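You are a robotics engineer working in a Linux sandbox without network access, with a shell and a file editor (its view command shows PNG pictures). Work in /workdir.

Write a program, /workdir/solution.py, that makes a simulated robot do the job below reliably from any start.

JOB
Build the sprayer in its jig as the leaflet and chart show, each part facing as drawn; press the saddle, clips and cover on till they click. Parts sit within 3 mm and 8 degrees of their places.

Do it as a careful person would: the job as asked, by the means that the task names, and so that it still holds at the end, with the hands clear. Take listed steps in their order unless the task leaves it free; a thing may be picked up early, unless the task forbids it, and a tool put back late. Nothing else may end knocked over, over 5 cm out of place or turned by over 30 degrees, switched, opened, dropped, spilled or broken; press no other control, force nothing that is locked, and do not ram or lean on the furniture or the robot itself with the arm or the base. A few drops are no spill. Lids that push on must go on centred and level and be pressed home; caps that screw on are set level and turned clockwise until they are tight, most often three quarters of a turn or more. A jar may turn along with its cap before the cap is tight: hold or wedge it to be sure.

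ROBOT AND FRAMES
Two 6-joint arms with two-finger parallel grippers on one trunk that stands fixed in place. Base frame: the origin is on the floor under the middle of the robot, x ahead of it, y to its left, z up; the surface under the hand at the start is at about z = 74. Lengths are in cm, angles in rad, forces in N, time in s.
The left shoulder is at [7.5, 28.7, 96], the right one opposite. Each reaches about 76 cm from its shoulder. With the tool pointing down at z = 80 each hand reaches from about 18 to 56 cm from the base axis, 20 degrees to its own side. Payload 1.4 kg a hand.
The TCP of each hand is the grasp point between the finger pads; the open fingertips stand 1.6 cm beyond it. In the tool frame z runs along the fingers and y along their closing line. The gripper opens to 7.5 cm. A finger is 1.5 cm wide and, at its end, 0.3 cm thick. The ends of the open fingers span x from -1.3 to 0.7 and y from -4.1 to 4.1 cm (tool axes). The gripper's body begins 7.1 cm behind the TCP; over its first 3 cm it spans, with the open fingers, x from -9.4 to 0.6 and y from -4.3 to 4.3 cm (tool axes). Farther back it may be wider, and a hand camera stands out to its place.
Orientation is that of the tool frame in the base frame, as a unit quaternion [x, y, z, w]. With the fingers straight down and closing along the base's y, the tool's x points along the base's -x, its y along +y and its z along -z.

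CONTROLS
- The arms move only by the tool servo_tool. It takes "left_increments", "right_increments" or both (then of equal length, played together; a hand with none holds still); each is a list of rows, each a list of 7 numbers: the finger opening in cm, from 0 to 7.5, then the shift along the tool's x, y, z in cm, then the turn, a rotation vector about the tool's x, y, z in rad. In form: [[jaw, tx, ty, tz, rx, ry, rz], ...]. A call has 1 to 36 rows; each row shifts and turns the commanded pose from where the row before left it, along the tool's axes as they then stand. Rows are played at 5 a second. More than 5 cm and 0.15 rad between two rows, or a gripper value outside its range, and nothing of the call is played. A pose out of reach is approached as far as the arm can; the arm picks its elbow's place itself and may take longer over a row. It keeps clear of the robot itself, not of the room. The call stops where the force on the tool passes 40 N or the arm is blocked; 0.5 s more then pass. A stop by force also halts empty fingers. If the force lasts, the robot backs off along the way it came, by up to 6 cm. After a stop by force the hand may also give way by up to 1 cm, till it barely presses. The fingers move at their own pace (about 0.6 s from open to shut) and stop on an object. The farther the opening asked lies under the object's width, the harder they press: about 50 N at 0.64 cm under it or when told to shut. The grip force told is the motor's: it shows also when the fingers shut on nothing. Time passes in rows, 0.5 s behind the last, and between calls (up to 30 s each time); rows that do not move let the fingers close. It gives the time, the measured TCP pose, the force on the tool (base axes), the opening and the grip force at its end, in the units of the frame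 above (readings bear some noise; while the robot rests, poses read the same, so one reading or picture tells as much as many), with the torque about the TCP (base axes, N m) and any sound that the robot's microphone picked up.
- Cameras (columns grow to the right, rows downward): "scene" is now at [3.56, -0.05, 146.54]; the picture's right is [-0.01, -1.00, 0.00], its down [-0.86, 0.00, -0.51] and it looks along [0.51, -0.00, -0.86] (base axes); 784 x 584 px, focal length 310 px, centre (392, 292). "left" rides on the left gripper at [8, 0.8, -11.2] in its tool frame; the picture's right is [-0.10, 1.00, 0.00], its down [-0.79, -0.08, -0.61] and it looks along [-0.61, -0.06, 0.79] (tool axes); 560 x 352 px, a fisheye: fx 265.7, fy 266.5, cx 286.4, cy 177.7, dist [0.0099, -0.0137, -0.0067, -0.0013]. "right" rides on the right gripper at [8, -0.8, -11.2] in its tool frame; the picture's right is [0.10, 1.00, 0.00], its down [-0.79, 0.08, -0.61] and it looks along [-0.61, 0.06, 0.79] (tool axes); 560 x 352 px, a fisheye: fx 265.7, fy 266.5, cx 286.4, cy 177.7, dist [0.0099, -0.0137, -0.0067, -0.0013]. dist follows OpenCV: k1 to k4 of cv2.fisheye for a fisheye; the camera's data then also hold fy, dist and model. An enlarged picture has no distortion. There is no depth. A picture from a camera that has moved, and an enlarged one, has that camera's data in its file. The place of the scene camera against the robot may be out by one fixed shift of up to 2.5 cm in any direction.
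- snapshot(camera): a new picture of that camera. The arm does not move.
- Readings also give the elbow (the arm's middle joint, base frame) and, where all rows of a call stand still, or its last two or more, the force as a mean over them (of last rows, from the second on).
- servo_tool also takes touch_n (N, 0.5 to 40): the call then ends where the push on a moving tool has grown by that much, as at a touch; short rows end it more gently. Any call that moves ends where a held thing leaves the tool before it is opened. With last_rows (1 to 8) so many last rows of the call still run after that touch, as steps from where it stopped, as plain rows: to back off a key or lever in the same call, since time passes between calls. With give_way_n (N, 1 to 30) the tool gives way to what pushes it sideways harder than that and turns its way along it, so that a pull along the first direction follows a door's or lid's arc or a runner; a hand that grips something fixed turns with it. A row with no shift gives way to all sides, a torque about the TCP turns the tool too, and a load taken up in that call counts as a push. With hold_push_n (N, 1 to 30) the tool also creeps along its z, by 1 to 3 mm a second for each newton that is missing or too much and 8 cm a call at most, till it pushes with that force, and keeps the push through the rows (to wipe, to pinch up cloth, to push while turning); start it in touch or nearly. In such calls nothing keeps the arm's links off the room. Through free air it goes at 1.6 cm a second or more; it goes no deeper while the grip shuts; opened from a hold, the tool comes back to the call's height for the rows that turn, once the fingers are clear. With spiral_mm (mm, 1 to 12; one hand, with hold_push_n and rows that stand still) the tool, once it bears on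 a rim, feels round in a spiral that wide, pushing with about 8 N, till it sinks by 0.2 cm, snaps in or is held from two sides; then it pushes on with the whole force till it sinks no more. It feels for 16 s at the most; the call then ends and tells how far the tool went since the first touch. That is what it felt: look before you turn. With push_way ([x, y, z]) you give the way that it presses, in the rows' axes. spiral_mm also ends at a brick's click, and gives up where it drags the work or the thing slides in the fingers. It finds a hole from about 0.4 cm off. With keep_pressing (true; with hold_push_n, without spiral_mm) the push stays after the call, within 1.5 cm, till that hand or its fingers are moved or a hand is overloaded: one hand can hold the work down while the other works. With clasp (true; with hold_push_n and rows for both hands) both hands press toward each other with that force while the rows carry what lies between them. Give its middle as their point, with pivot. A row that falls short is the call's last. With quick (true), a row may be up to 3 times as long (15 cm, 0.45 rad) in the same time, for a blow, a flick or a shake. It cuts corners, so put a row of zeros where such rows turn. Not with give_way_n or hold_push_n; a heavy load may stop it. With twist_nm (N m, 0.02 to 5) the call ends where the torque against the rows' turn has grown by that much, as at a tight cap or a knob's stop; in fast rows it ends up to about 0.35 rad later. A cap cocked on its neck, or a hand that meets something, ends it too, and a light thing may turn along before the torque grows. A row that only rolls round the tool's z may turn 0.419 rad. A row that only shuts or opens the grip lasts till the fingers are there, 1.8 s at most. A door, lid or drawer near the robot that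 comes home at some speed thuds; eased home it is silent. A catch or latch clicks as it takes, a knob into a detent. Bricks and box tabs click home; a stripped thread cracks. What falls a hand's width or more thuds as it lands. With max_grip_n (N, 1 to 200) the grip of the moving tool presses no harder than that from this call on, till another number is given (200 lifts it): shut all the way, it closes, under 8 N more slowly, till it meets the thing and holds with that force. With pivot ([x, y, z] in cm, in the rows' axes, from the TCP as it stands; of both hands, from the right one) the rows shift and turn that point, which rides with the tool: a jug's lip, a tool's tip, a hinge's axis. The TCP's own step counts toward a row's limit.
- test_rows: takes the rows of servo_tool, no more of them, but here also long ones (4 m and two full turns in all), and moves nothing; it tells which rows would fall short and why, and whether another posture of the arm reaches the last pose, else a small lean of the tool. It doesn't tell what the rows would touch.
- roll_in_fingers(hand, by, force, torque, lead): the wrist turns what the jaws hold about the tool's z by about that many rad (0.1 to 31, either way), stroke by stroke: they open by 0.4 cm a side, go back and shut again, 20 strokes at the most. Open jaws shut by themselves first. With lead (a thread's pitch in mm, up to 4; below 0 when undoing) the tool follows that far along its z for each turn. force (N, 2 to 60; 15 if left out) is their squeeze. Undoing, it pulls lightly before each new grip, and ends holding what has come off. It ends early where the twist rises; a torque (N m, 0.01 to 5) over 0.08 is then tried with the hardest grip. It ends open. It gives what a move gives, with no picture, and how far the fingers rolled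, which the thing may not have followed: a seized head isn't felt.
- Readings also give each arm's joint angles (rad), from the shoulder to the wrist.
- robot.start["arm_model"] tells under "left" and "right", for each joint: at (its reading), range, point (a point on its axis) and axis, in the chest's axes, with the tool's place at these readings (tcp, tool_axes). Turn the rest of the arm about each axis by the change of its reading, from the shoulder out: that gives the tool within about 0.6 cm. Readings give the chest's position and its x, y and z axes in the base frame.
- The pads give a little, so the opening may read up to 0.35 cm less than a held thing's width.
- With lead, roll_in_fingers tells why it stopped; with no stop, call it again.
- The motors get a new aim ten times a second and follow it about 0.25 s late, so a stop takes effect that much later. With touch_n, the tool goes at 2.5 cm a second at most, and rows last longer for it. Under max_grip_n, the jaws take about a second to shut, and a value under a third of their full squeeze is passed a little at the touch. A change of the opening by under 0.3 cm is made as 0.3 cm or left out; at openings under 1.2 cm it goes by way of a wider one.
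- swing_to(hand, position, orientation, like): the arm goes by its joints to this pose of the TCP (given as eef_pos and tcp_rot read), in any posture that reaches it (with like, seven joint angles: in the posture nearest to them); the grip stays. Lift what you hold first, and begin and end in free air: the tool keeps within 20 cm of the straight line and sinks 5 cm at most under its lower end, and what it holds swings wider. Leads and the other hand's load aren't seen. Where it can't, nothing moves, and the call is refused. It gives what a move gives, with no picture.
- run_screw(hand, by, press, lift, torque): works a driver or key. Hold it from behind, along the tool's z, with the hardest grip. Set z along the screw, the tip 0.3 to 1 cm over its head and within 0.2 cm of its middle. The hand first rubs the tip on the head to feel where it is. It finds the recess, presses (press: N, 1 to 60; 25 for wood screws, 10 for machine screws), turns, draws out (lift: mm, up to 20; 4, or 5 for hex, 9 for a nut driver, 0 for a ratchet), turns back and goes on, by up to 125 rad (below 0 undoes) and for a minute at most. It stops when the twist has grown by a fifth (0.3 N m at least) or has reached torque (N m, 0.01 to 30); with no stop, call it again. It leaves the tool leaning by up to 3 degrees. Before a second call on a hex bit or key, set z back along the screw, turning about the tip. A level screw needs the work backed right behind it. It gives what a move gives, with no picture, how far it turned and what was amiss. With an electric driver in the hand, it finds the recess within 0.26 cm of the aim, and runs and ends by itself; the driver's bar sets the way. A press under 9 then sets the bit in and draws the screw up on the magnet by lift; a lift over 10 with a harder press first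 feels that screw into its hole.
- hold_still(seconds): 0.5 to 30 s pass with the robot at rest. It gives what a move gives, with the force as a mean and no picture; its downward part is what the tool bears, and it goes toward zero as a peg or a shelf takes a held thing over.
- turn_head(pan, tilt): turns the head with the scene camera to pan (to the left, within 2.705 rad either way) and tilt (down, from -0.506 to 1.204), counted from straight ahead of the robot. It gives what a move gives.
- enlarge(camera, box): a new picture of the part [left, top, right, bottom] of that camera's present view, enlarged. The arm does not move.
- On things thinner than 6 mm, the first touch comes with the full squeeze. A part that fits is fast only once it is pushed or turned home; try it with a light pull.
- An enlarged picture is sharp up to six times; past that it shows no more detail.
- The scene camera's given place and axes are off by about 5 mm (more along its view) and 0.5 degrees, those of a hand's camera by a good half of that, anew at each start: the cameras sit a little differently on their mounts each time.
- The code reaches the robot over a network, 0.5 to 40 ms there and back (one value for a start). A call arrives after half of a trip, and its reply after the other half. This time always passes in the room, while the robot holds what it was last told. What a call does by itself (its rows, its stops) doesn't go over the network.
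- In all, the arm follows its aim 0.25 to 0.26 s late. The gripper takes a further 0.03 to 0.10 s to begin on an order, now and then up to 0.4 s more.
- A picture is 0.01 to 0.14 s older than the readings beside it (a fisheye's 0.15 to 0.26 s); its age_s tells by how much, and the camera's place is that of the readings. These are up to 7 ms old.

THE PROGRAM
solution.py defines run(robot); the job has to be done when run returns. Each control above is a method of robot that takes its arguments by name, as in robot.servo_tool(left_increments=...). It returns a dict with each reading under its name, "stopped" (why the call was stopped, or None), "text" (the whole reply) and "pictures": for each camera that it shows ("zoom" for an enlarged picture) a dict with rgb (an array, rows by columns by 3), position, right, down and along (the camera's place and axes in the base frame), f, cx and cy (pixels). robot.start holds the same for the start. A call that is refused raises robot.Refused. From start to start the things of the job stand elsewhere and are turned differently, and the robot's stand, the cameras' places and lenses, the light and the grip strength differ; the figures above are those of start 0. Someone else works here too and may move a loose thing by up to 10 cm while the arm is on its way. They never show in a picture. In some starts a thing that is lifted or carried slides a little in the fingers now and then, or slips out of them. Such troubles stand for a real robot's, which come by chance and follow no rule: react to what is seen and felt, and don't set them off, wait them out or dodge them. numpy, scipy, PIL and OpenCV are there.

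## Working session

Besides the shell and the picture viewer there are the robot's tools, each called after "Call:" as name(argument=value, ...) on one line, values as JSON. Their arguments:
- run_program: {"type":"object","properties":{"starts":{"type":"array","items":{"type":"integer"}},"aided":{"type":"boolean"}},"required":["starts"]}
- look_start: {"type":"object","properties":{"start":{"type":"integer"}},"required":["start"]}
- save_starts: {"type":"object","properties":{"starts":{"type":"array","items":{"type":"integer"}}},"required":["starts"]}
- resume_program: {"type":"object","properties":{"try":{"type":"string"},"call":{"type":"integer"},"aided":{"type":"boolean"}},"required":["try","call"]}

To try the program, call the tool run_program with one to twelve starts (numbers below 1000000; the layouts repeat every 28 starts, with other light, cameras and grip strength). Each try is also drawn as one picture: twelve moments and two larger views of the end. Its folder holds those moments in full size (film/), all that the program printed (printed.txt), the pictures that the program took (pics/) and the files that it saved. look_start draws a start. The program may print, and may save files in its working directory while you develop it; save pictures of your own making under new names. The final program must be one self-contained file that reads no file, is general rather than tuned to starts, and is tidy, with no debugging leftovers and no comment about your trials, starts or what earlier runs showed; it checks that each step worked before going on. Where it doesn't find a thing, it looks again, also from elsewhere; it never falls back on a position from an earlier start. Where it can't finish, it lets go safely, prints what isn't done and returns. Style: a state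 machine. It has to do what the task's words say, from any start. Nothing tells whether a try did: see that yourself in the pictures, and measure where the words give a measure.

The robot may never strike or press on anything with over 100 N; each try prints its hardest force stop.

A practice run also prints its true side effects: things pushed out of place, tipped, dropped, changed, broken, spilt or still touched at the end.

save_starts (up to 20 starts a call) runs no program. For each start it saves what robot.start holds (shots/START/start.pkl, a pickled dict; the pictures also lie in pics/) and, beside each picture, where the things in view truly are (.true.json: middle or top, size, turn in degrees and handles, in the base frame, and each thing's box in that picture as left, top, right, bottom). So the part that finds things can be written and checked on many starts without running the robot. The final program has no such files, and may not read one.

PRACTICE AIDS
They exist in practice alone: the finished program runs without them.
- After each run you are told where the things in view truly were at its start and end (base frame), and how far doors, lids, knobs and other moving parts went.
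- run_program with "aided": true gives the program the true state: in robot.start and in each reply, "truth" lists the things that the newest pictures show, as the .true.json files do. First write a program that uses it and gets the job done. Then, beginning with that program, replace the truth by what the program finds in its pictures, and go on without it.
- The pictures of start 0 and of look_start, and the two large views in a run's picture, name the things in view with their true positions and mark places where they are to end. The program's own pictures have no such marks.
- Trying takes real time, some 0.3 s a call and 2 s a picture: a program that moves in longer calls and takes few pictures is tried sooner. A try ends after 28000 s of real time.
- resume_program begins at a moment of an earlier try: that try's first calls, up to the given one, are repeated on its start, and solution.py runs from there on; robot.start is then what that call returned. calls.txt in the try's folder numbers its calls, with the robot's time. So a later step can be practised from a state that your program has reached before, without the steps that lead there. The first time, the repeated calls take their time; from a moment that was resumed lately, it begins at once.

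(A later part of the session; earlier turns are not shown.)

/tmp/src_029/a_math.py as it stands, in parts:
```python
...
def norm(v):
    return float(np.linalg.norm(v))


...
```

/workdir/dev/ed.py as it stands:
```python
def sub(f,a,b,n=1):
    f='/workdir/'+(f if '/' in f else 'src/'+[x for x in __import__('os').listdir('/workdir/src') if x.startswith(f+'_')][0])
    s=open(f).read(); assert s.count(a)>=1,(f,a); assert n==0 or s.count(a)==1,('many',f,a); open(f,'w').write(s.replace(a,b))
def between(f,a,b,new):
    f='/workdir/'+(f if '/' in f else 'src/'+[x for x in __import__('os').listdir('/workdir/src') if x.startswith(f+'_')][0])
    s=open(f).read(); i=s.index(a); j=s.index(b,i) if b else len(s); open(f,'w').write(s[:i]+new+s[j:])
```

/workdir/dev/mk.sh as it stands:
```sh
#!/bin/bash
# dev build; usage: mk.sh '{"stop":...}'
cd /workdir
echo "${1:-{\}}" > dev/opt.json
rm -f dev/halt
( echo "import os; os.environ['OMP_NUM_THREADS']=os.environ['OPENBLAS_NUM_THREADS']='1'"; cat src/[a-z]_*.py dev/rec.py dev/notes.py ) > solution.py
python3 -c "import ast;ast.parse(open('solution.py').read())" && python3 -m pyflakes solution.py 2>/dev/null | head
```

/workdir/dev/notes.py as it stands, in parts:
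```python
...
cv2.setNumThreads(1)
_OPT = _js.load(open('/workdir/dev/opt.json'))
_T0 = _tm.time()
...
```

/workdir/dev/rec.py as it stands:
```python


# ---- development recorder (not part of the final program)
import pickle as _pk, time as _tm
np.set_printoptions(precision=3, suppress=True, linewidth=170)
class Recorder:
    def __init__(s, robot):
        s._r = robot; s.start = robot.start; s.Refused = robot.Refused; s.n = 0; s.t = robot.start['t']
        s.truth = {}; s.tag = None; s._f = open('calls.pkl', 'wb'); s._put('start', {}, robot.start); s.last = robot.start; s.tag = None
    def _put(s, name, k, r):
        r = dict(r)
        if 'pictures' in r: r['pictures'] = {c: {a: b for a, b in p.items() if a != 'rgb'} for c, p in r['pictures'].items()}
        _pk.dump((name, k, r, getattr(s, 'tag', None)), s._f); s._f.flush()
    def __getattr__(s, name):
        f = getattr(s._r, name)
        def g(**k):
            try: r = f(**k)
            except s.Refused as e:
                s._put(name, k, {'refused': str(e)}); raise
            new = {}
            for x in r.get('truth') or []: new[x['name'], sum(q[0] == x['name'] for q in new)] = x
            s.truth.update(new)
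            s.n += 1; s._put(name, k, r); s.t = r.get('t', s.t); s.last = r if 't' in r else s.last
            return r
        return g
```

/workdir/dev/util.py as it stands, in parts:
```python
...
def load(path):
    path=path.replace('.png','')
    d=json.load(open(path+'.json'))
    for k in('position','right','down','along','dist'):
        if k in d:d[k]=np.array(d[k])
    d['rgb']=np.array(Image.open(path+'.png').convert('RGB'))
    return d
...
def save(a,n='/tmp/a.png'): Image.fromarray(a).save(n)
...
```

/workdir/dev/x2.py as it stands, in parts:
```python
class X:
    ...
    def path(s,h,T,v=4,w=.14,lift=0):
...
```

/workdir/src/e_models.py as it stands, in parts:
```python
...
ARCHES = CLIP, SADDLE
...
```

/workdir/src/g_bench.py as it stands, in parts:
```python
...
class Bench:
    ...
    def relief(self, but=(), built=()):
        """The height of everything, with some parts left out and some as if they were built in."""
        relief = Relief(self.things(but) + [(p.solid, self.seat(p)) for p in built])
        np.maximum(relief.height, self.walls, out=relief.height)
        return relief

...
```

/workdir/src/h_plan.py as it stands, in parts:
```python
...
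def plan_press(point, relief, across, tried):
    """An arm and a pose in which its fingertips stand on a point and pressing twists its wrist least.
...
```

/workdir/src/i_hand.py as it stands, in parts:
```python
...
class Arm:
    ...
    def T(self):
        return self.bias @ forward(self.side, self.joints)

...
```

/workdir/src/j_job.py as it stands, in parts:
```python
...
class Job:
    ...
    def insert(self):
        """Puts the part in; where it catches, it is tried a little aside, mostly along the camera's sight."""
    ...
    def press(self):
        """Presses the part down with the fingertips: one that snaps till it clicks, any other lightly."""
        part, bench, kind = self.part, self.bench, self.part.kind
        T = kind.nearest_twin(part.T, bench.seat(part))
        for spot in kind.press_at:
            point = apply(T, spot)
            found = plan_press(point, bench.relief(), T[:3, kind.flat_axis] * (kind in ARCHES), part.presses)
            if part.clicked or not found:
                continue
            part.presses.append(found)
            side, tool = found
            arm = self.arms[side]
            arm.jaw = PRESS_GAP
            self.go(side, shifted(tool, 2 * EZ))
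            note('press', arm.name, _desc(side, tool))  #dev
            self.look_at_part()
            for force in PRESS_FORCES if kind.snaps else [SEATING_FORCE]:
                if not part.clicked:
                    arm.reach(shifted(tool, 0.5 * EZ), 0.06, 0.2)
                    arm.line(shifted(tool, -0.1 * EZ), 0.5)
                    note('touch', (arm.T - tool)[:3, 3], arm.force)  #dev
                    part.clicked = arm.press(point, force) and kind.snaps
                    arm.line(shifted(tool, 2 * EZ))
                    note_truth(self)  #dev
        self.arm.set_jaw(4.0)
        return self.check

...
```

```bash
cd /workdir/dev; cat > /tmp/e2.py <<'EOF'
import sys; sys.path.insert(0,'/workdir/dev')
from ed import *
sub('j','''            found = plan_press(point, bench.relief(), T[:3, kind.flat_axis] * (kind in ARCHES), part.presses)
            if part.clicked or not found:
''','''            across = T[:3, kind.flat_axis] * (kind in ARCHES)
            found = not part.clicked and plan_press(point, bench.relief(), across, part.presses)
            if not found:
''')
EOF
python3 /tmp/e2.py; sed -n 30,62p notes.py; ./mk.sh '{"resume":["029_start15",931],"patch":"[setattr(p,\"presses\",[]) for p in job.bench.parts]; job.inspected=False; job.seating=None"}'
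```

```text
    if not _os.path.exists(name): open(name, 'wb').write(zlib.compress(b.getvalue(), 1))
    stop = _OPT.get('stop')
    if stop and state.__name__ == 'choose' and any(p.built and p.name == stop for p in job.bench.parts): raise SystemExit
    if _os.path.exists('/workdir/dev/halt'): raise SystemExit
def load_state(path, robot):
    import zlib
    u = _U(_io.BytesIO(zlib.decompress(open(path, 'rb').read()))); u.robot = robot
    u.persistent_load = lambda k: robot if k == 'robot' else eval(k, globals())
    return u.load()
def resumed(robot):
    try:
        if robot.start['t'] == 0:
            job = Job(robot); job.run(job.set_up)
        else:
            run, n = _OPT['resume']; robot.n = n
            job, state, _ = load_state('/workdir/runs/%s/states/%05d.pkl' % (run, n), robot)
            _arm = globals()['Arm']; globals()['Arm'] = lambda *a: None
            fresh = Job(robot); globals()['Arm'] = _arm
            for o, new in [(job, fresh), (job.bench, Bench())] + [(p, Part(p.name, p.kind)) for p in job.bench.parts]:
                for k, v in vars(new).items(): vars(o).setdefault(k, v)
            exec(_OPT.get('patch', ''), dict(globals(), job=job))
            if _OPT.get('x'): exec(open('/workdir/dev/' + _OPT['x']).read(), dict(globals(), job=job))
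            job.run(getattr(job, _OPT.get('state') or state))
    except SystemExit:
        print('halted')
    print('calls', robot.n, 'sim', robot.t, 'real', round(_tm.time() - _T0))
    return True
def _draw(view, things):
    im = np.clip((view.raw * np.float32(view.gain) / 255) ** .8 * 255, 0, 255).astype(np.uint8)
    for s, T, col in things:
        for p in visible_edges(s, T, view, step=3, most=4000).pixels:
            u, v = np.round(p).astype(int)
            if 0 <= u < im.shape[1] and 0 <= v < im.shape[0]: im[v, u] = col
```

Call:
resume_program(try="029_start15", call=931, aided=true)

```text
start 15: the program ran to its end; ended at 1475 s after 105 calls; force stops 0; side effects: none; picture: runs/031_start15/film.png
truly, at the start (base frame, cm): lower shell middle [69.7, 24.9, 75.8], turned -93.0 degrees; pump motor middle [41.0, 39.4, 75.3], turned -107.0 degrees; water pump middle [43.8, -3.4, 75.3], turned 163.0 degrees; inline filter middle [42.6, 25.4, 75.4], turned 166.0 degrees; inlet valve middle [65.3, 2.3, 76.0], turned -89.0 degrees; lamp board middle [46.3, 31.5, 76.4], turned -88.0 degrees; brass jet middle [42.7, 1.2, 74.8], turned 23.0 degrees; battery cell middle [49.0, -19.2, 74.9], turned 82.0 degrees; control board middle [48.3, -28.8, 76.1], turned -90.0 degrees; charging board middle [50.9, -35.0, 76.1], turned -90.0 degrees; trigger switch middle [42.3, -18.3, 75.1], turned -163.0 degrees; motor saddle middle [57.2, -8.5, 75.6], turned -13.0 degrees; cell clip middle [57.4, -55.4, 74.6], turned -147.0 degrees; cell clip middle [39.5, -39.7, 74.6], turned -81.0 degrees; vented cover middle [68.9, -31.5, 75.3], turned -173.0 degrees; kitting board middle [49.0, 29.1, 75.0], turned -88.0 degrees
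truly, at the end (base frame, cm): lower shell middle [60.8, -3.0, 77.3], turned -91.0 degrees; pump motor middle [66.9, 3.3, 78.0], turned -91.0 degrees; water pump middle [66.8, -1.3, 78.1], turned -90.0 degrees; inline filter middle [66.8, -5.4, 78.0], turned 88.0 degrees; inlet valve middle [66.0, -9.1, 78.2], turned -91.0 degrees; lamp board middle [66.7, -11.1, 78.0], turned -91.0 degrees; battery cell middle [57.6, 4.5, 78.2], turned -91.0 degrees; control board middle [57.8, -2.1, 78.0], turned -90.0 degrees; charging board middle [52.6, 1.8, 78.0], turned -90.0 degrees; trigger switch middle [63.0, 0.9, 78.3], turned -90.0 degrees; motor saddle middle [66.9, 3.6, 78.6], turned -91.0 degrees; cell clip middle [56.1, 4.5, 78.5], turned 89.0 degrees; cell clip middle [59.1, 4.5, 78.5], turned 90.0 degrees; vented cover middle [60.8, -3.1, 79.3], turned -90.0 degrees; kitting board middle [48.3, -33.5, 75.0], turned -90.0 degrees
The sprayer is built.
calls 1036 sim 1474.9 real 240
```

```bash
cd /workdir; grep -vE "REPLY|step" runs/031_start15/log.txt | cut -c1-130 | head -90
```

```text
931 t=1302 real=1 press motor saddle
    press left [65.48 3.92 81.42] t35 az-23 r34 sl3.0
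    934 base 0.61 [0.12 0.12 -0.29] [0.30 0.20 -0.00] n930 s0.0%
    touch [-0.079 -0.056 0.070] [-7.90 4.30 1.70]
    TRUTH motor saddle [0.00 0.06 0.14] yaw 1 tilt 0
    touch [-0.14 -0.07 0.09] [0.10 1.10 1.30]
    TRUTH motor saddle [0.10 0.06 0.04] yaw -1 tilt 0
957 t=1342 real=57 check motor saddle
    959 base 0.58 [-0.31 -0.08 0.04] [-0.20 0.20 0.10] n915 s0.0%
    TRAVEL MISS [-0.65 0.44 -2.34]
    963 base 0.75 [-0.26 -0.12 -0.17] [-0.00 0.20 0.10] n597 s0.0%
    963 placed0 0.78 [-0.003 -0.005 0.035] [0.00 -0.20 -0.70] n355 s-1.3%
    CHECK motor saddle 0.04 0.74
963 t=1352 real=73 accept motor saddle
    FINAL motor saddle [0.00 0.16 0.04] yaw -1 tilt 0
963 t=1352 real=73 choose motor saddle
963 t=1352 real=73 inspect vented cover
    SHELL 0.69 0.87 [-0.15 -0.07 0.03 -0.01 0.00 0.26]
965 t=1360 real=80 choose vented cover
965 t=1360 real=80 plan vented cover
    R w2.0 c6.7 [70.14 -22.95 76.77] t45 az7 r0 sl2.9 -> [51.66 0.12 80.72] t45 az90 r0 sl5.6 seat
965 t=1360 real=81 approach vented cover
    968 sight 0.48 [0.05 0.25 -0.08] [-0.50 0.00 -0.50]  s-0.0%
    970 sight 0.40 [0.017 0.069 0.045] [0.30 -0.10 0.30]  s0.0%
    reach [-0.12 0.03 -0.13] [0.20 -0.20 -0.60] open 1.80
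979 t=1382 real=101 grasp vented cover
    gap 1.92 2.02 F [0.80 0.20 -1.20]
    982 held 0.63 [-0.04 0.01 -0.10] [-0.30 -0.00 0.00] n349 s-0.0%
982 t=1386 real=107 carry vented cover
983 t=1390 real=113 align vented cover
    984 held 0.63 [-0.013 0.005 0.030] [-0.10 -0.00 -0.10] n352 s-0.0%
    984 base 0.34 [-0.05 0.19 0.03] [0.30 0.20 0.00] n308 s0.0%
    984 base 0.35 [-0.05 0.17 0.04] [0.50 0.20 0.10] n301 s0.0%
    align [0.02 0.40 -0.60] [0.50 -0.31 0.20]
    987 held 0.62 [0.003 0.001 -0.003] [0.000 0.000 0.000] n348 s-0.0%
    987 base 0.41 [0.11 0.04 -0.06] [0.000 -0.000 0.000] n234 s0.0%
    987 base 0.41 [0.11 0.04 -0.06] [0.10 -0.00 0.00] n237 s0.0%
    align [0.12 -0.04 0.11] [-0.32 -0.44 -0.25]
992 t=1400 real=133 insert vented cover
      push [-0.24 -0.12 0.25] [-1.50 -0.40 0.10]
      push [-0.18 -0.17 -0.01] [-2.80 -0.90 0.00]
    999 held 0.63 [0.005 0.001 -0.002] [-0.10 -0.20 -0.20] n348 s-0.0%
    999 base 0.40 [-0.15 -0.00 0.07] [-0.00 0.10 0.00] n158 s-0.0%
    999 base 0.39 [-0.14 -0.01 0.08] [-0.10 0.20 -0.00] n159 s-0.0%
    inserted rise 0.40 [-0.03 -0.17 0.32]
999 t=1410 real=154 release vented cover
    released 2.81 [0.05 0.02 0.12]
    TRUTH vented cover [0.10 -0.03 0.21] yaw 1 tilt 0
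1003 t=1417 real=163 check vented cover
    1004 base 0.46 [0.00 -0.11 -0.03] [0.40 -0.50 -0.30] n164 s-0.0%
    1004 base 0.50 [-0.11 -0.22 -0.03] [1.10 -1.20 -0.50] n156 s-0.0%
    1006 base 0.78 [0.07 -0.19 -0.16] [0.30 0.10 -0.00] n208 s0.0%
    1006 placed0 0.75 [0.03 -0.02 0.23] [-0.30 0.10 0.00] n822 s-0.2%
    CHECK vented cover 0.24 0.30
1006 t=1424 real=173 mend vented cover
1006 t=1424 real=173 press vented cover
    press right [61.35 -1.99 81.74] t40 az15 r0 sl2.9
    1008 base 0.47 [-0.03 -0.05 0.13] [0.40 -0.30 -0.50] n107 s-0.0%
    1008 base 0.48 [-0.05 -0.06 0.13] [0.40 -0.60 -0.60] n109 s-0.0%
    touch [0.08 0.13 -0.02] [2.50 1.10 -0.10]
    TRUTH vented cover [0.10 -0.03 0.21] yaw 1 tilt 0
    touch [-0.002 0.046 0.019] [6.50 4.20 2.00]
    TRUTH vented cover [0.10 -0.03 0.01] yaw 1 tilt 0
1031 t=1462 real=226 check vented cover
    1032 base 0.60 [0.13 -0.02 0.09] [-0.20 0.00 -0.10] n119 s0.0%
    TRAVEL MISS [-0.04 -0.01 -1.31]
    1035 base 0.66 [0.11 -0.00 -0.13] [0.10 0.40 0.20] n206 s0.0%
    1035 placed0 0.67 [0.31 0.02 0.03] [-0.10 0.70 0.50] n740 s-0.0%
    CHECK vented cover 0.11 0.83
1035 t=1469 real=235 accept vented cover
    FINAL vented cover [0.10 -0.03 0.01] yaw 1 tilt 0
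1035 t=1469 real=235 choose vented cover
1035 t=1469 real=235 finish vented cover
```

```bash
cd /workdir; sed -n 1,93p src/h_plan.py; cat dev/t_plan.py
```

```text
# ---------------------------------------------------------------- ways to hold a part

Grips = namedtuple('Grips', 'T width cost')
TIP, WIDE_OPEN = FINGER[0, 0], 7.5
FINGER_CORNERS = np.array([(x, share * outer, z, share) for z, back, front, _, outer in FINGER[:4]
                           for x in (back, front) for share in (0, 1)])


def patch_points(patches):
    grids = [np.meshgrid(*(np.linspace(lo, hi, 1 + round((hi - lo) / 0.14)) for lo, hi in patch)) for patch in patches]
    return np.vstack([np.stack(grid, -1).reshape(-1, 2) for grid in grids])


@functools.cache
def skin_points(solid):
    """Points along all edges of a solid."""
    step = 0.5 if solid.radius > 8 else 0.25
    counts = 2 + (np.linalg.norm(solid.edges[:, 1] - solid.edges[:, 0], axis=1) / step).astype(int)
    points = np.vstack([np.linspace(a, b, n) for (a, b), n in zip(solid.edges, counts)])
    return points[np.unique(np.rint(1.5 * points / step), axis=0, return_index=True)[1]]


def under_finger(x, z, grow):
    """Whether points lie within a finger's outline, grown by so much."""
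    return (z < TIP + grow) & (x < finger_at(z, 2) + grow) & (x > finger_at(z, 1) - 1.3 * grow)


def finger_places(kind, face, own, weight, width):
    """Good places (x, z, cost) of the TCP on a face; all points are given along the tool's axes."""
    step = 0.8 if kind.large else 0.35
    sideways = np.arange(math.floor(face[:, 0].min() / step), face[:, 0].max() / step + 1.5) * step
    depths = np.arange(face[:, 2].min() + 0.26, min(face[:, 2].max() + 0.8, face[:, 2].min() + 5.5), 0.2) - TIP
    x0, z0 = (a.reshape(-1, 1) for a in np.meshgrid(sideways, depths))
    x, z = face[:, 0] - x0, face[:, 2] - z0
    touch, sure = under_finger(x, z, 0) & (z > -1), under_finger(x, z, -0.22) & (z > -1)
    count = np.maximum(touch.sum(1), 1)
    middle = touch @ face[:, ::2] / count[:, None]
    size = np.sqrt(np.maximum(touch @ (face[:, ::2] ** 2).sum(1) / count - (middle ** 2).sum(1), 1e-4))
    lever = np.linalg.norm(middle - weight[::2], axis=1)
    cost = (0.35 / size + 1.2 * (1 - sure.sum(1) / count) ** 2 + 0.25 * np.abs(middle[:, 1] - z0[:, 0] - 1.0)
            + (0.12 * (lever + abs(weight[1])) if kind.large else 0.5 * lever))
    cost += 0.6 * (width < 0.3) * np.maximum(0, 2.2 - x.max(1))
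    rows = np.flatnonzero((sure.sum(1) > 1) & (size > 0.17))
    aside = np.abs(own[:, 1]) - width / 2
    near = (aside > 0.03) & (aside < 3.2)
    x, z = own[near, 0] - x0[rows], own[near, 2] - z0[rows]
    beside = aside[near] < finger_at(z, 4) + 0.55
    cost[rows] += 1.0 * (under_finger(x, z, 0.5) & beside).any(1)
    rows = rows[~(under_finger(x, z, 0.28) & beside).any(1)]
    rows = rows[np.argsort(cost[rows])]
    rows = rows[cost[rows] < cost[rows].min(initial=9) + 1.6]
    return [(x0[k, 0], z0[k, 0], cost[k]) for depth in depths for k in rows[z0[rows, 0] == depth][:4]]


@functools.cache
def grips_of(kind):
    """Tool poses in the part's frame that hold it, their widths, and a cost that is low for firm ones."""
    found = []
    for pad, flip, pitch in itertools.product(kind.pads, (1, -1), np.arange(48) * np.pi / 24):
        u, v = np.delete(np.eye(3), pad.axis, 0)
        y, z = flip * np.eye(3)[pad.axis], math.cos(pitch) * u + math.sin(pitch) * v
        if kind.large and z[2] > -0.6:
            continue
        rot, width = np.c_[np.cross(y, z), y, z], pad.span[1] - pad.span[0]
        centre = np.eye(3)[pad.axis] * sum(pad.span) / 2
        points = patch_points(pad.patches) @ [u, v] + centre, skin_points(kind.body), kind.weight_at
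        by_edges = kind.thin and width > 1
        for x, depth, cost in finger_places(kind, *((p - centre) @ rot for p in points), width):
            found.append((pose(rot, centre + rot @ (x, 0, depth)), width, cost + 2.5 * by_edges))
    return Grips(*map(np.array, zip(*found)))


def finger_cloud(width, spare, points=FINGER_POINTS):
    """Points over the room that both fingers need to open from a width by so much a side."""
    y = width / 2 + points[:, 1] + spare * points[:, 3]
    return np.vstack([np.c_[points[:, 0], way * y, points[:, 2]] for way in (-1, 1)])


def crowding(relief, points, levels):
    """For each set of points: infinite where the first margin isn't kept, else a cost for the others."""
    cost = np.where(relief.sunk(points, levels[0][0]) > -levels[0][1], np.inf, 0)
    rows = np.flatnonzero(cost == 0)
    for margin, weight in levels[1:]:
        cost[rows] += weight * np.clip(relief.sunk(points[rows], margin) / margin + 1, 0, 1)
    return cost


def in_chunks(rows):
    return np.array_split(rows, 1 + len(rows) // 1000)


import sys;sys.path.insert(0,'/workdir/dev')
from lib import *
def loadb(n):
    b=Bench();b.jig,b.boards,b.top,b.walls,Ts=pickle.load(open('/tmp/bench_%s.pkl'%n,'rb'))
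    for p,T in zip(b.parts,Ts):p.T=T
    return b
def truthb(n):
    J,tr=pickle.load(open('/tmp/truth20.pkl','rb'))[n];b=loadb('28');b.jig=pose(at=(*J[:2,3],75));used=[]
    sh=int(round((J[0,3]-51.6)/.4));b.top=np.roll(b.top,sh,0);w=np.roll(b.walls,4*sh+30,0);w[:400]=b.walls[:400];w[-100:]=104;b.walls=w
    for p in b.parts:
        x=[x for x in tr if x['name'] in p.name and x not in used]
        if not x: p.T=None;continue
        x=x[0];used.append(x);R=rz((x['yaw']+90)*DEG)
        if x['tilt']>60 and p.kind.round_axis is None: R=R@(rx(np.pi/2) if p.kind is SADDLE else ry(np.pi/2))
        p.T=p.kind.lying(R,[*(np.array(x['centre'])-R@p.solid.middle)[:2],max(74,x['foot_top_z'][0])])
    for sd,p,off in((1,b.parts[6],(-2.6,2.5,1.6)),(-1,b.parts[10],(0,4.6,1.3))): b.boards[sd]=p.T@pose(at=-np.array(off))
    g=b.ground()
    for p in b.parts[1:-1]:
        if p.T is not None: p.T=shifted(p.T,EZ*g.sunk(apply(p.T,p.solid.corners)))
    return b
def desc(side,T):
    q,s=inverse(side,T);return 't%2.0f az%4.0f r%2.0f sl%4.1f'%(angle_between(T[:3,2],-EZ)/DEG,math.atan2(T[1,2],T[0,2])/DEG,abs(math.asin(T[2,1]))/DEG,s)
def show(p,src,m,t):
    if m is None: print('  %-14s NONE at %s %.1fs'%(p.name,p.T[:3,3].round(1),t));return
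    print('  %-14s %s %s w%.1f c%4.1f | %s | %s | %s %.1fs'%(p.name,src[:2,3].round(),'LR'[m.side<0],m.width,m.cost,desc(m.side,src@m.grip),desc(m.side,m.target@m.grip),m.stop if m.stop=='seat' else m.stop+'R'*m.rough+str(m.target[:2,3].round()),t))
def rest(p,T): return p.kind.lying(p.kind.levelled(T)[0][:3,:3],[*T[:2,3],apply(T,p.solid.corners)[:,2].min()])
def sim(b,limit=7.5):
    moves=0;t0=time.time();early=[]
    for i,p in enumerate(b.parts[1:-1],1):
        if p.T is not None and must_move_early(p,b,b.parts[:i]):
            t=time.time();src,m=plan_pick(p,b,b.parts[:i]);moves+=1;early.append(p.name.split()[-1])
            if m is None or m.rough or m.cost>limit+8: print(' clear',end='');show(p,src,m,time.time()-t)
            if m:p.T=rest(p,m.target)
    for p in b.parts:
        for k in range(4 if p.T is not None else 0):
            t=time.time();src,m=plan_pick(p,b,());moves+=1
            if m is None or m.rough or m.cost>limit+6*(m.stop!='seat') or k>1 or limit==0: show(p,src,m,time.time()-t)
            if m is None or m.stop=='seat':break
            p.T=rest(p,m.target) if m.stop=='table' else m.target
        p.T=b.seat(p);p.built=True
    print('  moves',moves,early,'%.0fs'%(time.time()-t0),flush=True)
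if __name__=='__main__':
  for n in sys.argv[2:]:
    b=truthb(int(n)) if int(n)<20 else loadb(n);print('bench',n,b.jig[:2,3].round(),flush=True);sim(b,float(sys.argv[1]))
```

```bash
cd /workdir; sed -n 117,405p src/h_plan.py; cat src/d_arm.py
```

```text
# ---------------------------------------------------------------- planning a part's way to its seat

Move = namedtuple('Move', 'side grip width target stop cost rough', defaults=[False])
ARMS = (1, -1)
PICK_SPARE, RELEASE_SPARE, PRESS_GAP = 0.4, 0.22, 0.45
REGRIP_COST, GOOD_ENOUGH = 3.0, 7.0
LEAN = 10 * DEG


def least(values, groups, count):
    """The least of the values in each numbered group, along the last axis."""
    out = np.full(values.shape[:-1] + (count,), np.inf)
    for row, source in zip(out.reshape(-1, count), values.reshape(len(out.reshape(-1, count)), -1)):
        np.minimum.at(row, groups, source)
    return out


class Place:
    """Poses of a part that would all do, each at an extra cost, and the wanted grips that come from above."""

    def __init__(self, kind, poses, extras=0.0, wanted=True):
        grips, ups = grips_of(kind), poses[:, 2, :3].T
        fit = (grips.T[:, :3, 2] @ ups < -0.55) & (np.abs(grips.T[:, :3, 1] @ ups) < 0.72)
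        self.grip, self.variant = np.nonzero(fit & np.reshape(wanted, (-1, 1)))
        self.poses, self.count = poses, len(grips.T)
        self.tools, self.widths = poses[self.variant] @ grips.T[self.grip], grips.width[self.grip]
        self.entries = np.tile(np.broadcast_to(extras, len(poses))[self.variant], (2, 1))

    def rate(self, relief, spare):
        """The cost of holding the part here, by arm and grip."""
        self.entries += [posture_cost(side, self.tools, relief) for side in ARMS]
        rows = np.flatnonzero(np.isfinite(self.entries).any(0))
        self.entries[:, rows] += finger_cost(self.tools[rows], self.widths[rows], spare, relief)
        return least(self.entries, self.grip, self.count)

    def pose_for(self, arm, grip):
        rows = np.flatnonzero(self.grip == grip)
        return self.poses[self.variant[rows[self.entries[arm, rows].argmin()]]]


class Stand(Place):
    """A way to lie on a level surface, to be tried quickly at many stations; like grips are tried as one."""

    def __init__(self, kind, poses, extras, spare):
        super().__init__(kind, poses, extras)
        self.extras = extras
        room = finger_cost(shifted(self.tools, TABLE_Z * EZ), self.widths, spare, Relief(), FINGER_CORNERS)
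        rows = np.flatnonzero(np.isfinite(room))
        self.grip, self.own = self.grip[rows], self.entries[0, rows] + room[rows]
        looks = np.rint(np.c_[self.tools[rows, :3, 1] * 9, self.tools[rows, :3, 2] * 12, self.tools[rows, :2, 3] / 3])
        _, first, self.group = np.unique(looks, axis=0, return_index=True, return_inverse=True)
        self.tools, self.group = self.tools[rows[first]], self.group.ravel()
        self.variant = self.widths = self.entries = None

    def postures(self, arm, groups, stations, relief):
        tools = (stations[:, None] @ self.tools[groups]).reshape(-1, 4, 4)
        return posture_cost(ARMS[arm], tools, relief).reshape(len(stations), len(groups))

    def by_station(self, grip_costs, stations, relief):
        """The least cost at each station, given what each arm and grip costs elsewhere."""
        best = np.full(len(stations), np.inf)
        for arm, costs in enumerate(least(self.own + grip_costs[:, self.grip], self.group, len(self.tools))):
            groups = np.flatnonzero(np.isfinite(costs))
            groups = groups[np.argsort(costs[groups])[:200]]
            best = np.minimum(best, (self.postures(arm, groups, stations, relief) + costs[groups]).min(1, initial=np.inf))
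        return best

    def by_grip(self, station_costs, stations, relief):
        """The least cost of each arm and grip, given what each station costs afterwards."""
        rows = np.argsort(station_costs)[:80]
        groups = np.arange(len(self.tools))
        costs = np.array([(self.postures(arm, groups, stations[rows], relief) + station_costs[rows, None]).min(0, initial=np.inf)
                          for arm in (0, 1)])
        return least(self.own + costs[:, self.group], self.grip, self.count)


@functools.lru_cache(2)
def stands_of(kind):
    """For each steady way to lie: how the part may be put down so, and how taken up."""
    stands = []
    for lie in kind.lies:
        rest = kind.lying(lie)
        corners, weight = apply(rest, kind.solid.corners), apply(rest, kind.weight_at)
        foot = cv2.convexHull(corners[corners[:, 2] < 0.03, :2].astype(np.float32))
        footing = cv2.pointPolygonTest(foot, tuple(weight[:2].tolist()), True) / weight[2]
        rolls = kind.round_axis is not None and abs(lie[2, kind.round_axis]) < 0.5
        if footing > 0.25 or rolls or kind.large:
            leans = [np.eye(3)] + [spin(axis, way * 0.2) for axis in (0, 1) for way in (-1, 1)
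                                   if footing > 0.5 and kind.round_axis is None and not kind.large]
            put = np.concatenate([kind.lying(lean @ lie) @ kind.twins for lean in leans])
            extras = np.repeat([0.0] + [1.2] * (len(leans) - 1), len(kind.twins)) + 1.0 * (footing < 0.4 and not rolls)
            stands.append((Stand(kind, put, extras, PICK_SPARE), Stand(kind, rest @ kind.twins, 0.0, PICK_SPARE)))
    return [(put, take) for put, take in stands if len(put.tools) and len(take.tools)]


def stations_for(kind, bench, relief, parking):
    """Frames on free level spots, turned every way; for parking, away from the jig."""
    step = 4.0 if kind.large else 1.0
    spots = np.stack(np.meshgrid(np.arange(24, 62, step), np.arange(-50, 50, step), TABLE_Z), -1).reshape(-1, 3)
    turns = pose(rz(np.arange(24) * np.pi / 12))
    if kind.large:
        stations = (pose(at=spots)[:, None] @ turns).reshape(-1, 4, 4)
        feet = apply(stations, skin_points(kind.solid)[::12])
        free = (relief.under(feet, 1.5).max(1) < TABLE_Z + 0.1) & (bench.on_table(feet).min(1) > 1)
        return stations[free][::1 + free.sum() // 400]
    radius = round(kind.reach + 1.2, 1)
    spots[:, 2] = relief.under(spots, radius)
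    free = (spots[:, 2] - relief.under(spots, -radius) < 0.1) & (spots[:, 2] < TABLE_Z + 1.1)
    free &= bench.on_table(spots) > radius + 1.5
    if parking:
        free &= (np.abs(apply(inv(bench.jig), spots)[:, :2]) > (11.3 + radius, 13.1 + radius)).any(1)
    spots = spots[free]
    merit = (sum(2.0 * (relief.under(spots, radius + more) < spots[:, 2] + 1.1) for more in (1.5, 3.0))
             - 0.12 * np.abs(spots[:, 0] - 38) - 0.04 * np.abs(spots[:, 1]))
    chosen = []
    for spot in spots[np.argsort(-merit)]:
        if len(chosen) < 10 and all(norm(spot - other) > 8 for other in chosen):
            chosen.append(spot)
    return (pose(at=np.reshape(chosen, (-1, 1, 3))) @ turns).reshape(-1, 4, 4)


def seat_place(part, bench):
    """Where the hand may let go of a part: in its seat, or a little above it."""
    kind, seat = part.kind, bench.seat(part)
    rises = [0.0] if kind.large else [0.0, 0.15, 0.3, 0.45, 0.6][:5 if kind is JET else 4 if kind.snaps else 3]
    poses = np.concatenate([shifted(seat, rise * EZ) @ kind.twins for rise in rises])
    return Place(kind, poses, np.repeat(5 * np.array(rises), len(kind.twins)))


def leaning_poses(kind, jig):
    """Poses in which a board leans with one end on a block of the jig, facing either way."""
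    poses, height = [], kind.body.hi[2]
    for (_, face, way, span), facing in itertools.product(BLOCKS[:2], (0, np.pi)):
        gap = 0.1 + (min(BLOCK_HEIGHT, 2 * height) - height) * LEAN
        rot = rx(way * LEAN) @ rz(facing + np.pi / 2 * (kind is CHARGER))
        poses.append(jig @ pose(rot, (span[0] + 0.8 - kind.body.hi.max(), face + way * (BLOCK_THICKNESS + gap), height)))
    return poses


def plan_move(part, bench, start, before=(), aside=False):
    """The next move of a part toward its seat, by way of free spots if need be; None if there is none.

    start is what it costs to take the part, by arm and grip. With aside, the part is not seated by this move.
    With before, these parts are to be built in first, and the part only gets out of their way.
    """
    kind, grips = part.kind, grips_of(part.kind)
    now = bench.relief([part])
    later = bench.relief([part, *before], before) if before else now
    if not np.isfinite(start).any():
        return None

    def cheapest(place, costs, stop):
        arm, grip = np.unravel_index((start + costs).argmin(), start.shape)
        total = start[arm, grip] + costs[arm, grip]
        if np.isfinite(total):
            return [Move(ARMS[arm], grips.T[grip], grips.width[grip], place.pose_for(arm, grip), stop, total)]
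        return []

    seat = seat_place(part, bench)
    onward = direct = seat.rate(later, RELEASE_SPARE) + 3.0 * (kind.thin & (grips.width > 1))
    moves = [] if before or aside else cheapest(seat, onward, 'seat')
    if moves and moves[0].cost < GOOD_ENOUGH:
        return moves[0]
    for T in leaning_poses(kind, bench.jig) if kind.thin and not before else ():
        block = Place(kind, T[None])
        holding = block.rate(now, PICK_SPARE)
        costs = holding + (holding + grips.cost + direct).min() + REGRIP_COST
        moves += cheapest(block, costs, 'block')
        onward = np.minimum(onward, costs)
    both = bench.relief([part], before) if before else now
    stations = stations_for(kind, bench, both, bool(before))
    for _ in range(3 if len(stations) and not (kind.thin and aside) else 0):
        onward = onward + grips.cost + REGRIP_COST
        ahead = [(put, take, take.by_station(onward, stations, later)) for put, take in stands_of(kind)]
        ahead = [entry for entry in ahead if np.isfinite(entry[2]).any()]
        trials = []
        for put, take, rest in ahead:
            rows = np.flatnonzero(np.isfinite(rest))
            totals = put.by_station(start, stations[rows], now) + rest[rows]
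            trials += [(total, stations[k], put, take) for total, k in zip(totals, rows) if np.isfinite(total)]
        tried = []
        for total, station, put, take in sorted(trials, key=lambda trial: trial[0]):
            if len(tried) > 11 or total > min([move.cost for move in moves], default=np.inf) - 0.3:
                break
            if sum(norm(station[:3, 3] - other[:3, 3]) < 1 for other in tried) < 3:
                tried.append(station)
                leaving = Place(kind, station @ take.poses, wanted=np.isfinite(onward).any(0))
                arriving = Place(kind, station @ put.poses, put.extras, np.isfinite(start).any(0))
                rest = (leaving.rate(later, PICK_SPARE) + onward).min()
                moves += cheapest(arriving, arriving.rate(now, PICK_SPARE) + rest, 'table')
        if moves or not ahead:
            break
        onward = np.min([put.by_grip(rest, stations, later) for put, _, rest in ahead], 0)
    return min(moves, key=lambda move: move.cost, default=None)


def unlike(A, B):
    """How far poses are from others, with a radian counted as 2 cm."""
    change = inv(A) @ B
    angle = np.arccos(np.clip((np.trace(change[..., :3, :3], axis1=-2, axis2=-1) - 1) / 2, -1, 1))
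    return np.linalg.norm(change[..., :3, 3], axis=-1) + 2 * angle


def grip_gaps(kind, grip):
    """How unlike this grip each known one is, for each twin of the part."""
    return unlike(grips_of(kind).T, (kind.twins @ grip)[:, None])


def pick_costs(part, relief):
    """The ways to take a loose part where it lies, and their cost by arm and grip."""
    source = Place(part.kind, part.T @ part.kind.twins)
    return source, source.rate(relief, PICK_SPARE) + grips_of(part.kind).cost


def must_move_early(part, bench, before):
    """Whether a part lies where the shell is to go, or will be hard to get at once those before it are built in."""
    room = Relief([(SHELL.solid, bench.seat(bench.shell))])
    if (room.under(apply(part.T, part.solid.corners), 2.5) > TABLE_Z + 0.1).any():
        return True
    if room.under(part.T[:3, 3], 16) < TABLE_Z + 0.1:
        return False
    later = pick_costs(part, bench.relief([part, *before], before))[1].min()
    return later > 5 and later >= pick_costs(part, bench.relief([part]))[1].min() + 1.5


def plan_fetch(part, bench, before):
    """A move that takes a part across its middle, however it is turned, and sets it down on a free spot."""
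    kind, relief = part.kind, bench.relief([part])
    corners = apply(part.T, kind.body.corners)
    foot = np.r_[part.middle()[:2], corners[:, 2].min()]
    heights = np.arange(0.1, max(0.15, np.ptp(corners[:, 2]) - 0.5), 0.15)
    yaw, tilt, height = (a.ravel() for a in np.meshgrid(np.arange(48) * np.pi / 24, np.arange(-21, 58, 3) * DEG, heights))
    rots = rz(yaw) @ ry(-tilt) @ DOWN
    tips = rots @ (FINGER[0, 1], 0, TIP)
    tips[:, 2] = np.minimum(tips[:, 2], rots[:, 2] @ (FINGER[0, 2], 0, TIP))
    spans = (corners - foot) @ rots[:, :, 1].T
    widths = np.round(np.ptp(spans, axis=0) + 0.2, 1)
    tools = pose(rots, foot + height[:, None] * EZ - tips + rots[:, :, 1] * (spans.max(0) + spans.min(0))[:, None] / 2)
    axis = np.abs(part.T[2, :3]).argmin() if kind.round_axis is None else kind.round_axis
    skew = np.arcsin(np.abs(rots[:, :, 1] @ part.T[:3, axis]).clip(0, 1))
    own = (8 * np.minimum(skew, np.pi / 2 - skew) ** 2 + 1.5 * height + np.where(widths < WIDE_OPEN - 0.3, 0, np.inf)
           + finger_cost(tools, widths, PICK_SPARE, relief))
    stations = stations_for(kind, bench, bench.relief([part], before), True)
    targets, moves = stations @ shifted(part.T, -foot), []
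    for side in ARMS if len(stations) else ():
        costs = own + posture_cost(side, tools, relief)
        for other, grip in part.failures:
            costs += 2.0 * (other == side) * np.clip(1.5 - unlike(tools, part.T @ grip), 0, 1)
        for k in np.argsort(costs)[:min(12, np.isfinite(costs).sum())]:
            grip = inv(part.T) @ tools[k]
            there = (posture_cost(side, targets @ grip, relief) + np.linspace(0, 2, len(targets))
                     + finger_cost(targets @ grip, widths[[k] * len(targets)], PICK_SPARE, relief))
            moves.append(Move(side, grip, widths[k], targets[there.argmin()], 'table', costs[k] + there.min(), True))
    return min((move for move in moves if np.isfinite(move.cost)), key=lambda move: move.cost, default=None)


def plan_pick(part, bench, before):
    """The pose in which a loose part is taken and its next move; grips like those that failed are avoided."""
    kind, grips = part.kind, grips_of(part.kind)
    source, start = pick_costs(part, bench.relief([part]))
    for side, grip in part.failures:
        start[ARMS.index(side)] += 2.0 * np.clip(1.5 - grip_gaps(kind, grip).min(0), 0, 1)
    move = plan_move(part, bench, start, before)
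    if move is None:
        return part.T, None if kind.large else plan_fetch(part, bench, before)
    return source.pose_for(ARMS.index(move.side), np.abs(grips.T - move.grip).sum((1, 2)).argmin()), move


def plan_put_down(part, bench, side, grip):
    """A move that lays aside a part that is already held, and the twin of the part that it is meant for."""
    gaps = grip_gaps(part.kind, grip)
    start = np.full((2, gaps.shape[1]), np.inf)
    start[ARMS.index(side)] = np.where(gaps.min(0) < gaps.min() + 0.6, 10 * gaps.min(0), np.inf)
    move = plan_move(part, bench, start, aside=True)
    return move and part.kind.nearest_twin(inv(grip), inv(move.grip)), move


# ---------------------------------------------------------------- postures for looking and pressing

def tool_turns(side, point):
    """Many ways to turn a hand that works at a point, with its fingers more or less down."""
    heading = math.atan2(*(point - shoulder(side))[1::-1])
    tilt, roll, yaw = (a.ravel() * DEG for a in np.meshgrid(np.arange(-30, 61, 5), (-20, 0, 20), np.arange(-105, 106, 15)))
    return rz(heading) @ ry(-tilt) @ rx(roll) @ rz(yaw) @ DOWN


def plan_view(point, relief, distance, sides, earlier=(), facing=np.zeros(3)):
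# ---------------------------------------------------------------- arm kinematics

SIDES = {'left': 1, 'right': -1}
DOWN = np.diag([-1.0, 1.0, -1.0])
JOINT_LO = np.array([-2.583, -1.535, 0.035, -1.535, 0.035, -2.059])
JOINT_HI = np.array([3.019, 2.059, 3.054, 1.535, 3.106, 2.059])
UPPER_ARM, FOREARM, CRANK = 26.4, math.hypot(24.5, 6), math.atan2(6, 24.5)
LEAST_BEND = 0.12
WRIST_TO_TCP = np.array([-4.4, 0, -16.63])


def shoulder(side):
    return np.array([6, 30 * side, 96.0])


def chain(side, q):
    """The tool's pose, and a point on and the direction of each joint's axis."""
    q = np.asarray(q)
    rot = rz(-side * q[..., 0])
    points = [shoulder(side) + 0 * rot[..., 0], shoulder(side) + 2 * rot[..., 0]]
    axes = [-side * rot[..., 2]] + [rot[..., 1]] * 3
    for angle, link in ((q[..., 1], (0, 0, UPPER_ARM)), (q[..., 2] - np.pi / 2, (24.5, 0, 6)),
                        (q[..., 3] - np.pi / 2, (0, 0, -7.4))):
        rot = rot @ ry(angle)
        points.append(points[-1] + rot @ link)
    axes.append(side * rot[..., 0])
    rot = rot @ rx(side * (q[..., 4] - np.pi / 2)) @ rz(side * q[..., 5])
    T = pose(rot @ DOWN, points[-1] + rot @ WRIST_TO_TCP)
    return T, np.stack(points + points[-1:], -2), np.stack(axes + [side * rot[..., 2]], -2)


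def forward(side, q):
    return chain(side, q)[0]


def jacobian(side, q, point):
    """The twist about a point that each joint gives the tool."""
    _, points, axes = chain(side, q)
    return np.r_[np.cross(axes, point - points).T, axes.T]


def inverse(side, T):
    """Joint angles for a tool pose, and by how many cm the arm could reach farther."""
    rot = T[..., :3, :3] @ DOWN
    x, y, z = np.moveaxis(T[..., :3, 3] - rot @ WRIST_TO_TCP - shoulder(side), -1, 0)
    heading = np.arctan2(y, x)
    local = rz(-heading) @ rot
    pitch = np.arctan2(local[..., 0, 2], local[..., 2, 2])
    out, up = np.hypot(x, y) - 2 + 7.4 * np.sin(pitch), z + 7.4 * np.cos(pitch)
    span = np.hypot(out, up)
    bend = np.arccos(np.clip((span ** 2 - UPPER_ARM ** 2 - FOREARM ** 2) / (2 * UPPER_ARM * FOREARM),
                             -1, math.cos(LEAST_BEND)))
    lean = np.arctan2(out, up) - np.arctan2(FOREARM * np.sin(bend), UPPER_ARM + FOREARM * np.cos(bend))
    q = np.stack([-side * heading, lean, bend + CRANK, pitch + np.pi - lean - bend - CRANK,
                  np.pi / 2 - side * np.arcsin(np.clip(local[..., 1, 2], -1, 1)),
                  side * np.arctan2(local[..., 1, 0], local[..., 1, 1])], -1)
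    return q, UPPER_ARM + FOREARM - span


def sag(side, q):
    """By how much the links hang under the motors' angles; it is the shoulder that gives under the arm's weight."""
    lever = np.linalg.norm((apply(forward(side, q), (-3, 0, -12)) - shoulder(side))[..., :2], axis=-1)
    return np.multiply.outer(lever - 40, (0, 2.3e-4, 0, 0, 0, 0))


def reachable(side, T):
    q, slack = inverse(side, T)
    return (slack > 0.8) & (np.minimum(q - JOINT_LO, JOINT_HI - q).min(-1) > 0.035)
```

```bash
cd /workdir/dev; ls /tmp/truth20.pkl /tmp/bench_*.pkl; ls -d ../runs/*start16*; python3 t_plan.py 12 16 2>&1 | tail; python3 - <<'EOF'
import pickle,numpy as np
T=pickle.load(open('/tmp/truth20.pkl','rb'))
for n in range(20):
    J,tr=T[n]
    far=[(x['name'].split()[-1],np.round(x['centre'][:2]).tolist(),round(min(np.linalg.norm(np.array(x['centre'])-(6,30*s,96)) for s in (1,-1)))) for x in tr]
    far=[f for f in far if f[2]>65]
    print(n,J[:2,3].round(),far)
EOF
```

```text
/tmp/bench_10.pkl
/tmp/bench_12.pkl
/tmp/bench_13.pkl
/tmp/bench_14.pkl
/tmp/bench_16.pkl
/tmp/bench_2.pkl
/tmp/bench_28.pkl
/tmp/bench_29.pkl
/tmp/bench_3.pkl
/tmp/bench_31.pkl
/tmp/bench_4.pkl
/tmp/bench_6.pkl
/tmp/bench_7.pkl
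/tmp/bench_9.pkl
/tmp/truth20.pkl
../runs/025_start16
bench 16 [63. -3.]
 clear  water pump     NONE at [73.2  6.6 78.9] 2.3s
  water pump     NONE at [73.2  6.6 78.9] 1.3s
  moves 23 ['pump', 'clip'] 24s
0 [54. -4.] []
1 [51.  3.] []
2 [57.  1.] []
3 [45. -4.] [('filter', [64.0, -6.0], 66)]
4 [58.  8.] []
5 [53.  3.] []
6 [47. -4.] []
7 [52.  8.] [('cell', [66.0, -7.0], 67)]
8 [51.  8.] []
9 [55.  7.] [('saddle', [72.0, 16.0], 70)]
10 [51.  2.] [('saddle', [67.0, 10.0], 68)]
11 [61.  3.] [('shell', [71.0, 32.0], 68), ('clip', [68.0, -16.0], 67), ('cover', [70.0, -41.0], 68)]
12 [57.  9.] [('jet', [66.0, 52.0], 67)]
13 [51.  1.] [('pump', [67.0, 5.0], 69)]
14 [52.  6.] []
15 [61. -2.] [('shell', [70.0, 25.0], 67), ('valve', [65.0, 2.0], 68), ('cover', [69.0, -32.0], 66)]
16 [63. -3.] [('pump', [73.0, 7.0], 74), ('jet', [69.0, 15.0], 68)]
17 [46. -4.] []
18 [56.  5.] []
19 [50.  7.] []
```

```bash
cd /workdir; ls shots/16 shots/16/pics runs/025_start16 | head -30; python3 - <<'EOF'
import pickle,numpy as np
J,tr=pickle.load(open('/tmp/truth20.pkl','rb'))[16]
print(J)
for x in tr: print(x['name'],x['centre'],x['yaw'],x['tilt'],x['foot_top_z'])
EOF
head -40 runs/025_start16/log.txt | cut -c1-150
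```

```text
runs/025_start16:
calls.pkl
calls.txt
film
film.png
fits.pkl
log.txt
ov
pics
printed.txt
solution.py
states

shots/16:
pics
start.pkl

shots/16/pics:
000_left.json
000_left.png
000_left.true.json
000_right.json
000_right.png
000_right.true.json
000_scene.json
000_scene.png
000_scene.true.json
[[ 9.99929574e-01  3.31534701e-03 -1.13954232e-02  6.31740017e+01]
 [-3.25733738e-03  9.99981662e-01  5.10540330e-03 -2.82584176e+00]
 [ 1.14121404e-02 -5.06792501e-03  9.99922037e-01  7.56528568e+01]
 [ 0.00000000e+00  0.00000000e+00  0.00000000e+00  1.00000000e+00]]
lower shell [66.3, 29.5, 75.8] -90.0 2 [73.3, 78.3]
pump motor [50.4, 41.5, 75.8] -112.0 13 [73.9, 77.7]
water pump [73.4, 6.8, 75.9] 41.0 19 [73.9, 77.9]
inline filter [44.6, 47.7, 74.9] 67.0 0 [74.0, 75.8]
inlet valve [52.6, 20.1, 75.8] -110.0 0 [74.8, 76.9]
lamp board [45.7, 30.0, 76.4] -90.0 0 [74.8, 78.0]
brass jet [69.1, 14.9, 74.8] 54.0 0 [74.0, 75.6]
battery cell [43.9, -12.7, 74.9] -115.0 0 [74.0, 75.8]
control board [48.3, -28.8, 76.1] -90.0 0 [74.8, 77.4]
charging board [50.9, -35.0, 76.1] -90.0 0 [74.8, 77.4]
trigger switch [54.8, -34.4, 75.1] 115.0 0 [74.0, 76.2]
motor saddle [44.4, 7.8, 74.6] 128.0 90 [74.0, 75.2]
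cell clip [49.1, -54.1, 74.6] 102.0 90 [74.0, 75.2]
cell clip [56.4, -6.3, 75.6] -88.0 90 [75.0, 76.2]
vented cover [66.3, -34.0, 75.3] -90.0 0 [74.0, 76.7]
kitting board [48.3, -33.5, 75.0] -90.0 0 [74.0, 76.0]
0 t=0 real=0 set_up 
    cal left 6 6
    cal right 7 13
    calibration [0.03 -0.01 0.01 -0.03 0.01 -0.01 0.01 -0.28 0.14 0.00 -0.00 -0.00] [-0.02 -0.00 0.01 0.05 0.03 -0.03 0.34 -0.08 0.10 0.00 0.00 -0.00 
    survey: jig [60.27 -4.73] boards [1, -1] missing ['water pump']
39 t=72 real=101 choose 
39 t=72 real=109 plan near cell clip
    R w1.9 c1.2 [55.81 -7.93 77.23] t21 az90 r0 sl3.0 -> [42.01 -2.02 76.23] t21 az120 r0 sl8.0 table ROUGH
39 t=72 real=111 approach near cell clip
    41 sight 0.55 [-0.008 -0.036 0.070] [-0.00 0.40 0.30]  s-0.7%
    43 sight 0.41 [-0.03 0.13 0.01] [-0.10 0.80 -0.00]  s-0.4%
    reach [-0.076 0.005 0.010] [0.50 0.80 0.10]
45 t=106 real=131 grasp near cell clip
    gap 1.59 1.90 F [-5.90 -1.40 0.80]
    48 held 0.57 [-0.09 0.07 -0.00] [1.00 -0.30 -0.10] n177 s0.1%
48 t=109 real=136 carry near cell clip
49 t=112 real=138 put_down near cell clip
    50 held 0.70 [0.005 -0.023 -0.015] [-2.50 0.40 -1.10] n157 s0.1%
    down [-0.27 -0.05 -0.23 -0.01 0.01 -0.00] [-2.40 -0.60 1.70]
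52 t=115 real=142 release near cell clip
    released 2.68 [0.004 0.004 -0.025]
    TRUTH near cell clip [-18.32 -37.64 -2.42] yaw 33 tilt 90
56 t=121 real=146 relocate near cell clip
    57 sight 0.53 [0.02 -0.07 -0.11] [-0.50 0.50 0.20]  s-1.1%
57 t=121 real=148 choose near cell clip
57 t=121 real=150 plan lower shell
    L w1.5 c7.7 [65.63 28.87 77.10] t55 az-1 r0 sl11.0 -> [59.27 -3.72 78.75] t52 az-1 r0 sl4.7 seat
57 t=121 real=150 approach lower shell
    60 sight 0.55 [0.19 -0.15 -0.07] [0.50 -0.20 0.10]  s0.0%
    62 sight 0.53 [0.016 -0.079 -0.016] [-0.10 0.00 -0.10]  s0.0%
    reach [-0.028 0.047 -0.028] [-1.80 0.50 -0.10]
65 t=138 real=165 grasp lower shell
    gap 1.40 1.51 F [-0.90 0.00 0.80]
    68 held 0.87 [-0.036 -0.026 -0.008] [0.10 -0.10 -0.00] n313 s-0.0%
68 t=142 real=169 carry lower shell
69 t=146 real=172 align lower shell
    70 held 0.82 [-0.009 0.003 0.005] [-0.00 -0.00 -0.10] n312 s-0.0%
    70 base 0.72 [0.17 -0.03 0.08] [-0.10 -0.00 0.20] n241 s0.0%
    align [0.50 -0.24 -0.20] [-0.20 -0.85 0.16]
    76 held 0.81 [-0.002 -0.001 0.001] [-0.000 0.000 -0.000] n309 s-0.0%
```

```bash
cd /workdir; python3 - <<'EOF'
from PIL import Image
im=Image.open('shots/16/pics/000_scene.png');print(im.size)
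im.crop((200,120,560,360)).resize((1080,720),Image.LANCZOS).save('/tmp/a.png')
EOF
grep -E "^[0-9]+ t=|NO PLAN|survey|FINAL" runs/025_start16/log.txt | sed -n 10,40p | cut -c1-130
```

```text
(784, 584)
56 t=121 real=146 relocate near cell clip
57 t=121 real=148 choose near cell clip
57 t=121 real=150 plan lower shell
57 t=121 real=150 approach lower shell
65 t=138 real=165 grasp lower shell
68 t=142 real=169 carry lower shell
69 t=146 real=172 align lower shell
87 t=165 real=195 insert lower shell
91 t=170 real=204 release lower shell
95 t=177 real=209 check lower shell
98 t=182 real=216 accept lower shell
98 t=182 real=216 choose lower shell
98 t=182 real=216 search water pump
    survey: jig [60.27 -4.73] boards [1, -1] missing []
108 t=189 real=235 choose water pump
108 t=189 real=235 check water pump
117 t=216 real=265 search water pump
    survey: jig [60.27 -4.73] boards [1, -1] missing []
127 t=224 real=286 choose water pump
127 t=224 real=286 check water pump
136 t=252 real=314 search water pump
    survey: jig [60.27 -4.73] boards [1, -1] missing []
146 t=259 real=334 choose water pump
146 t=259 real=334 check water pump
155 t=286 real=360 search water pump
    survey: jig [60.27 -4.73] boards [1, -1] missing []
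165 t=294 real=378 choose water pump
165 t=294 real=378 check water pump
174 t=321 real=403 search water pump
    survey: jig [60.27 -4.73] boards [1, -1] missing []
184 t=329 real=420 choose water pump
```

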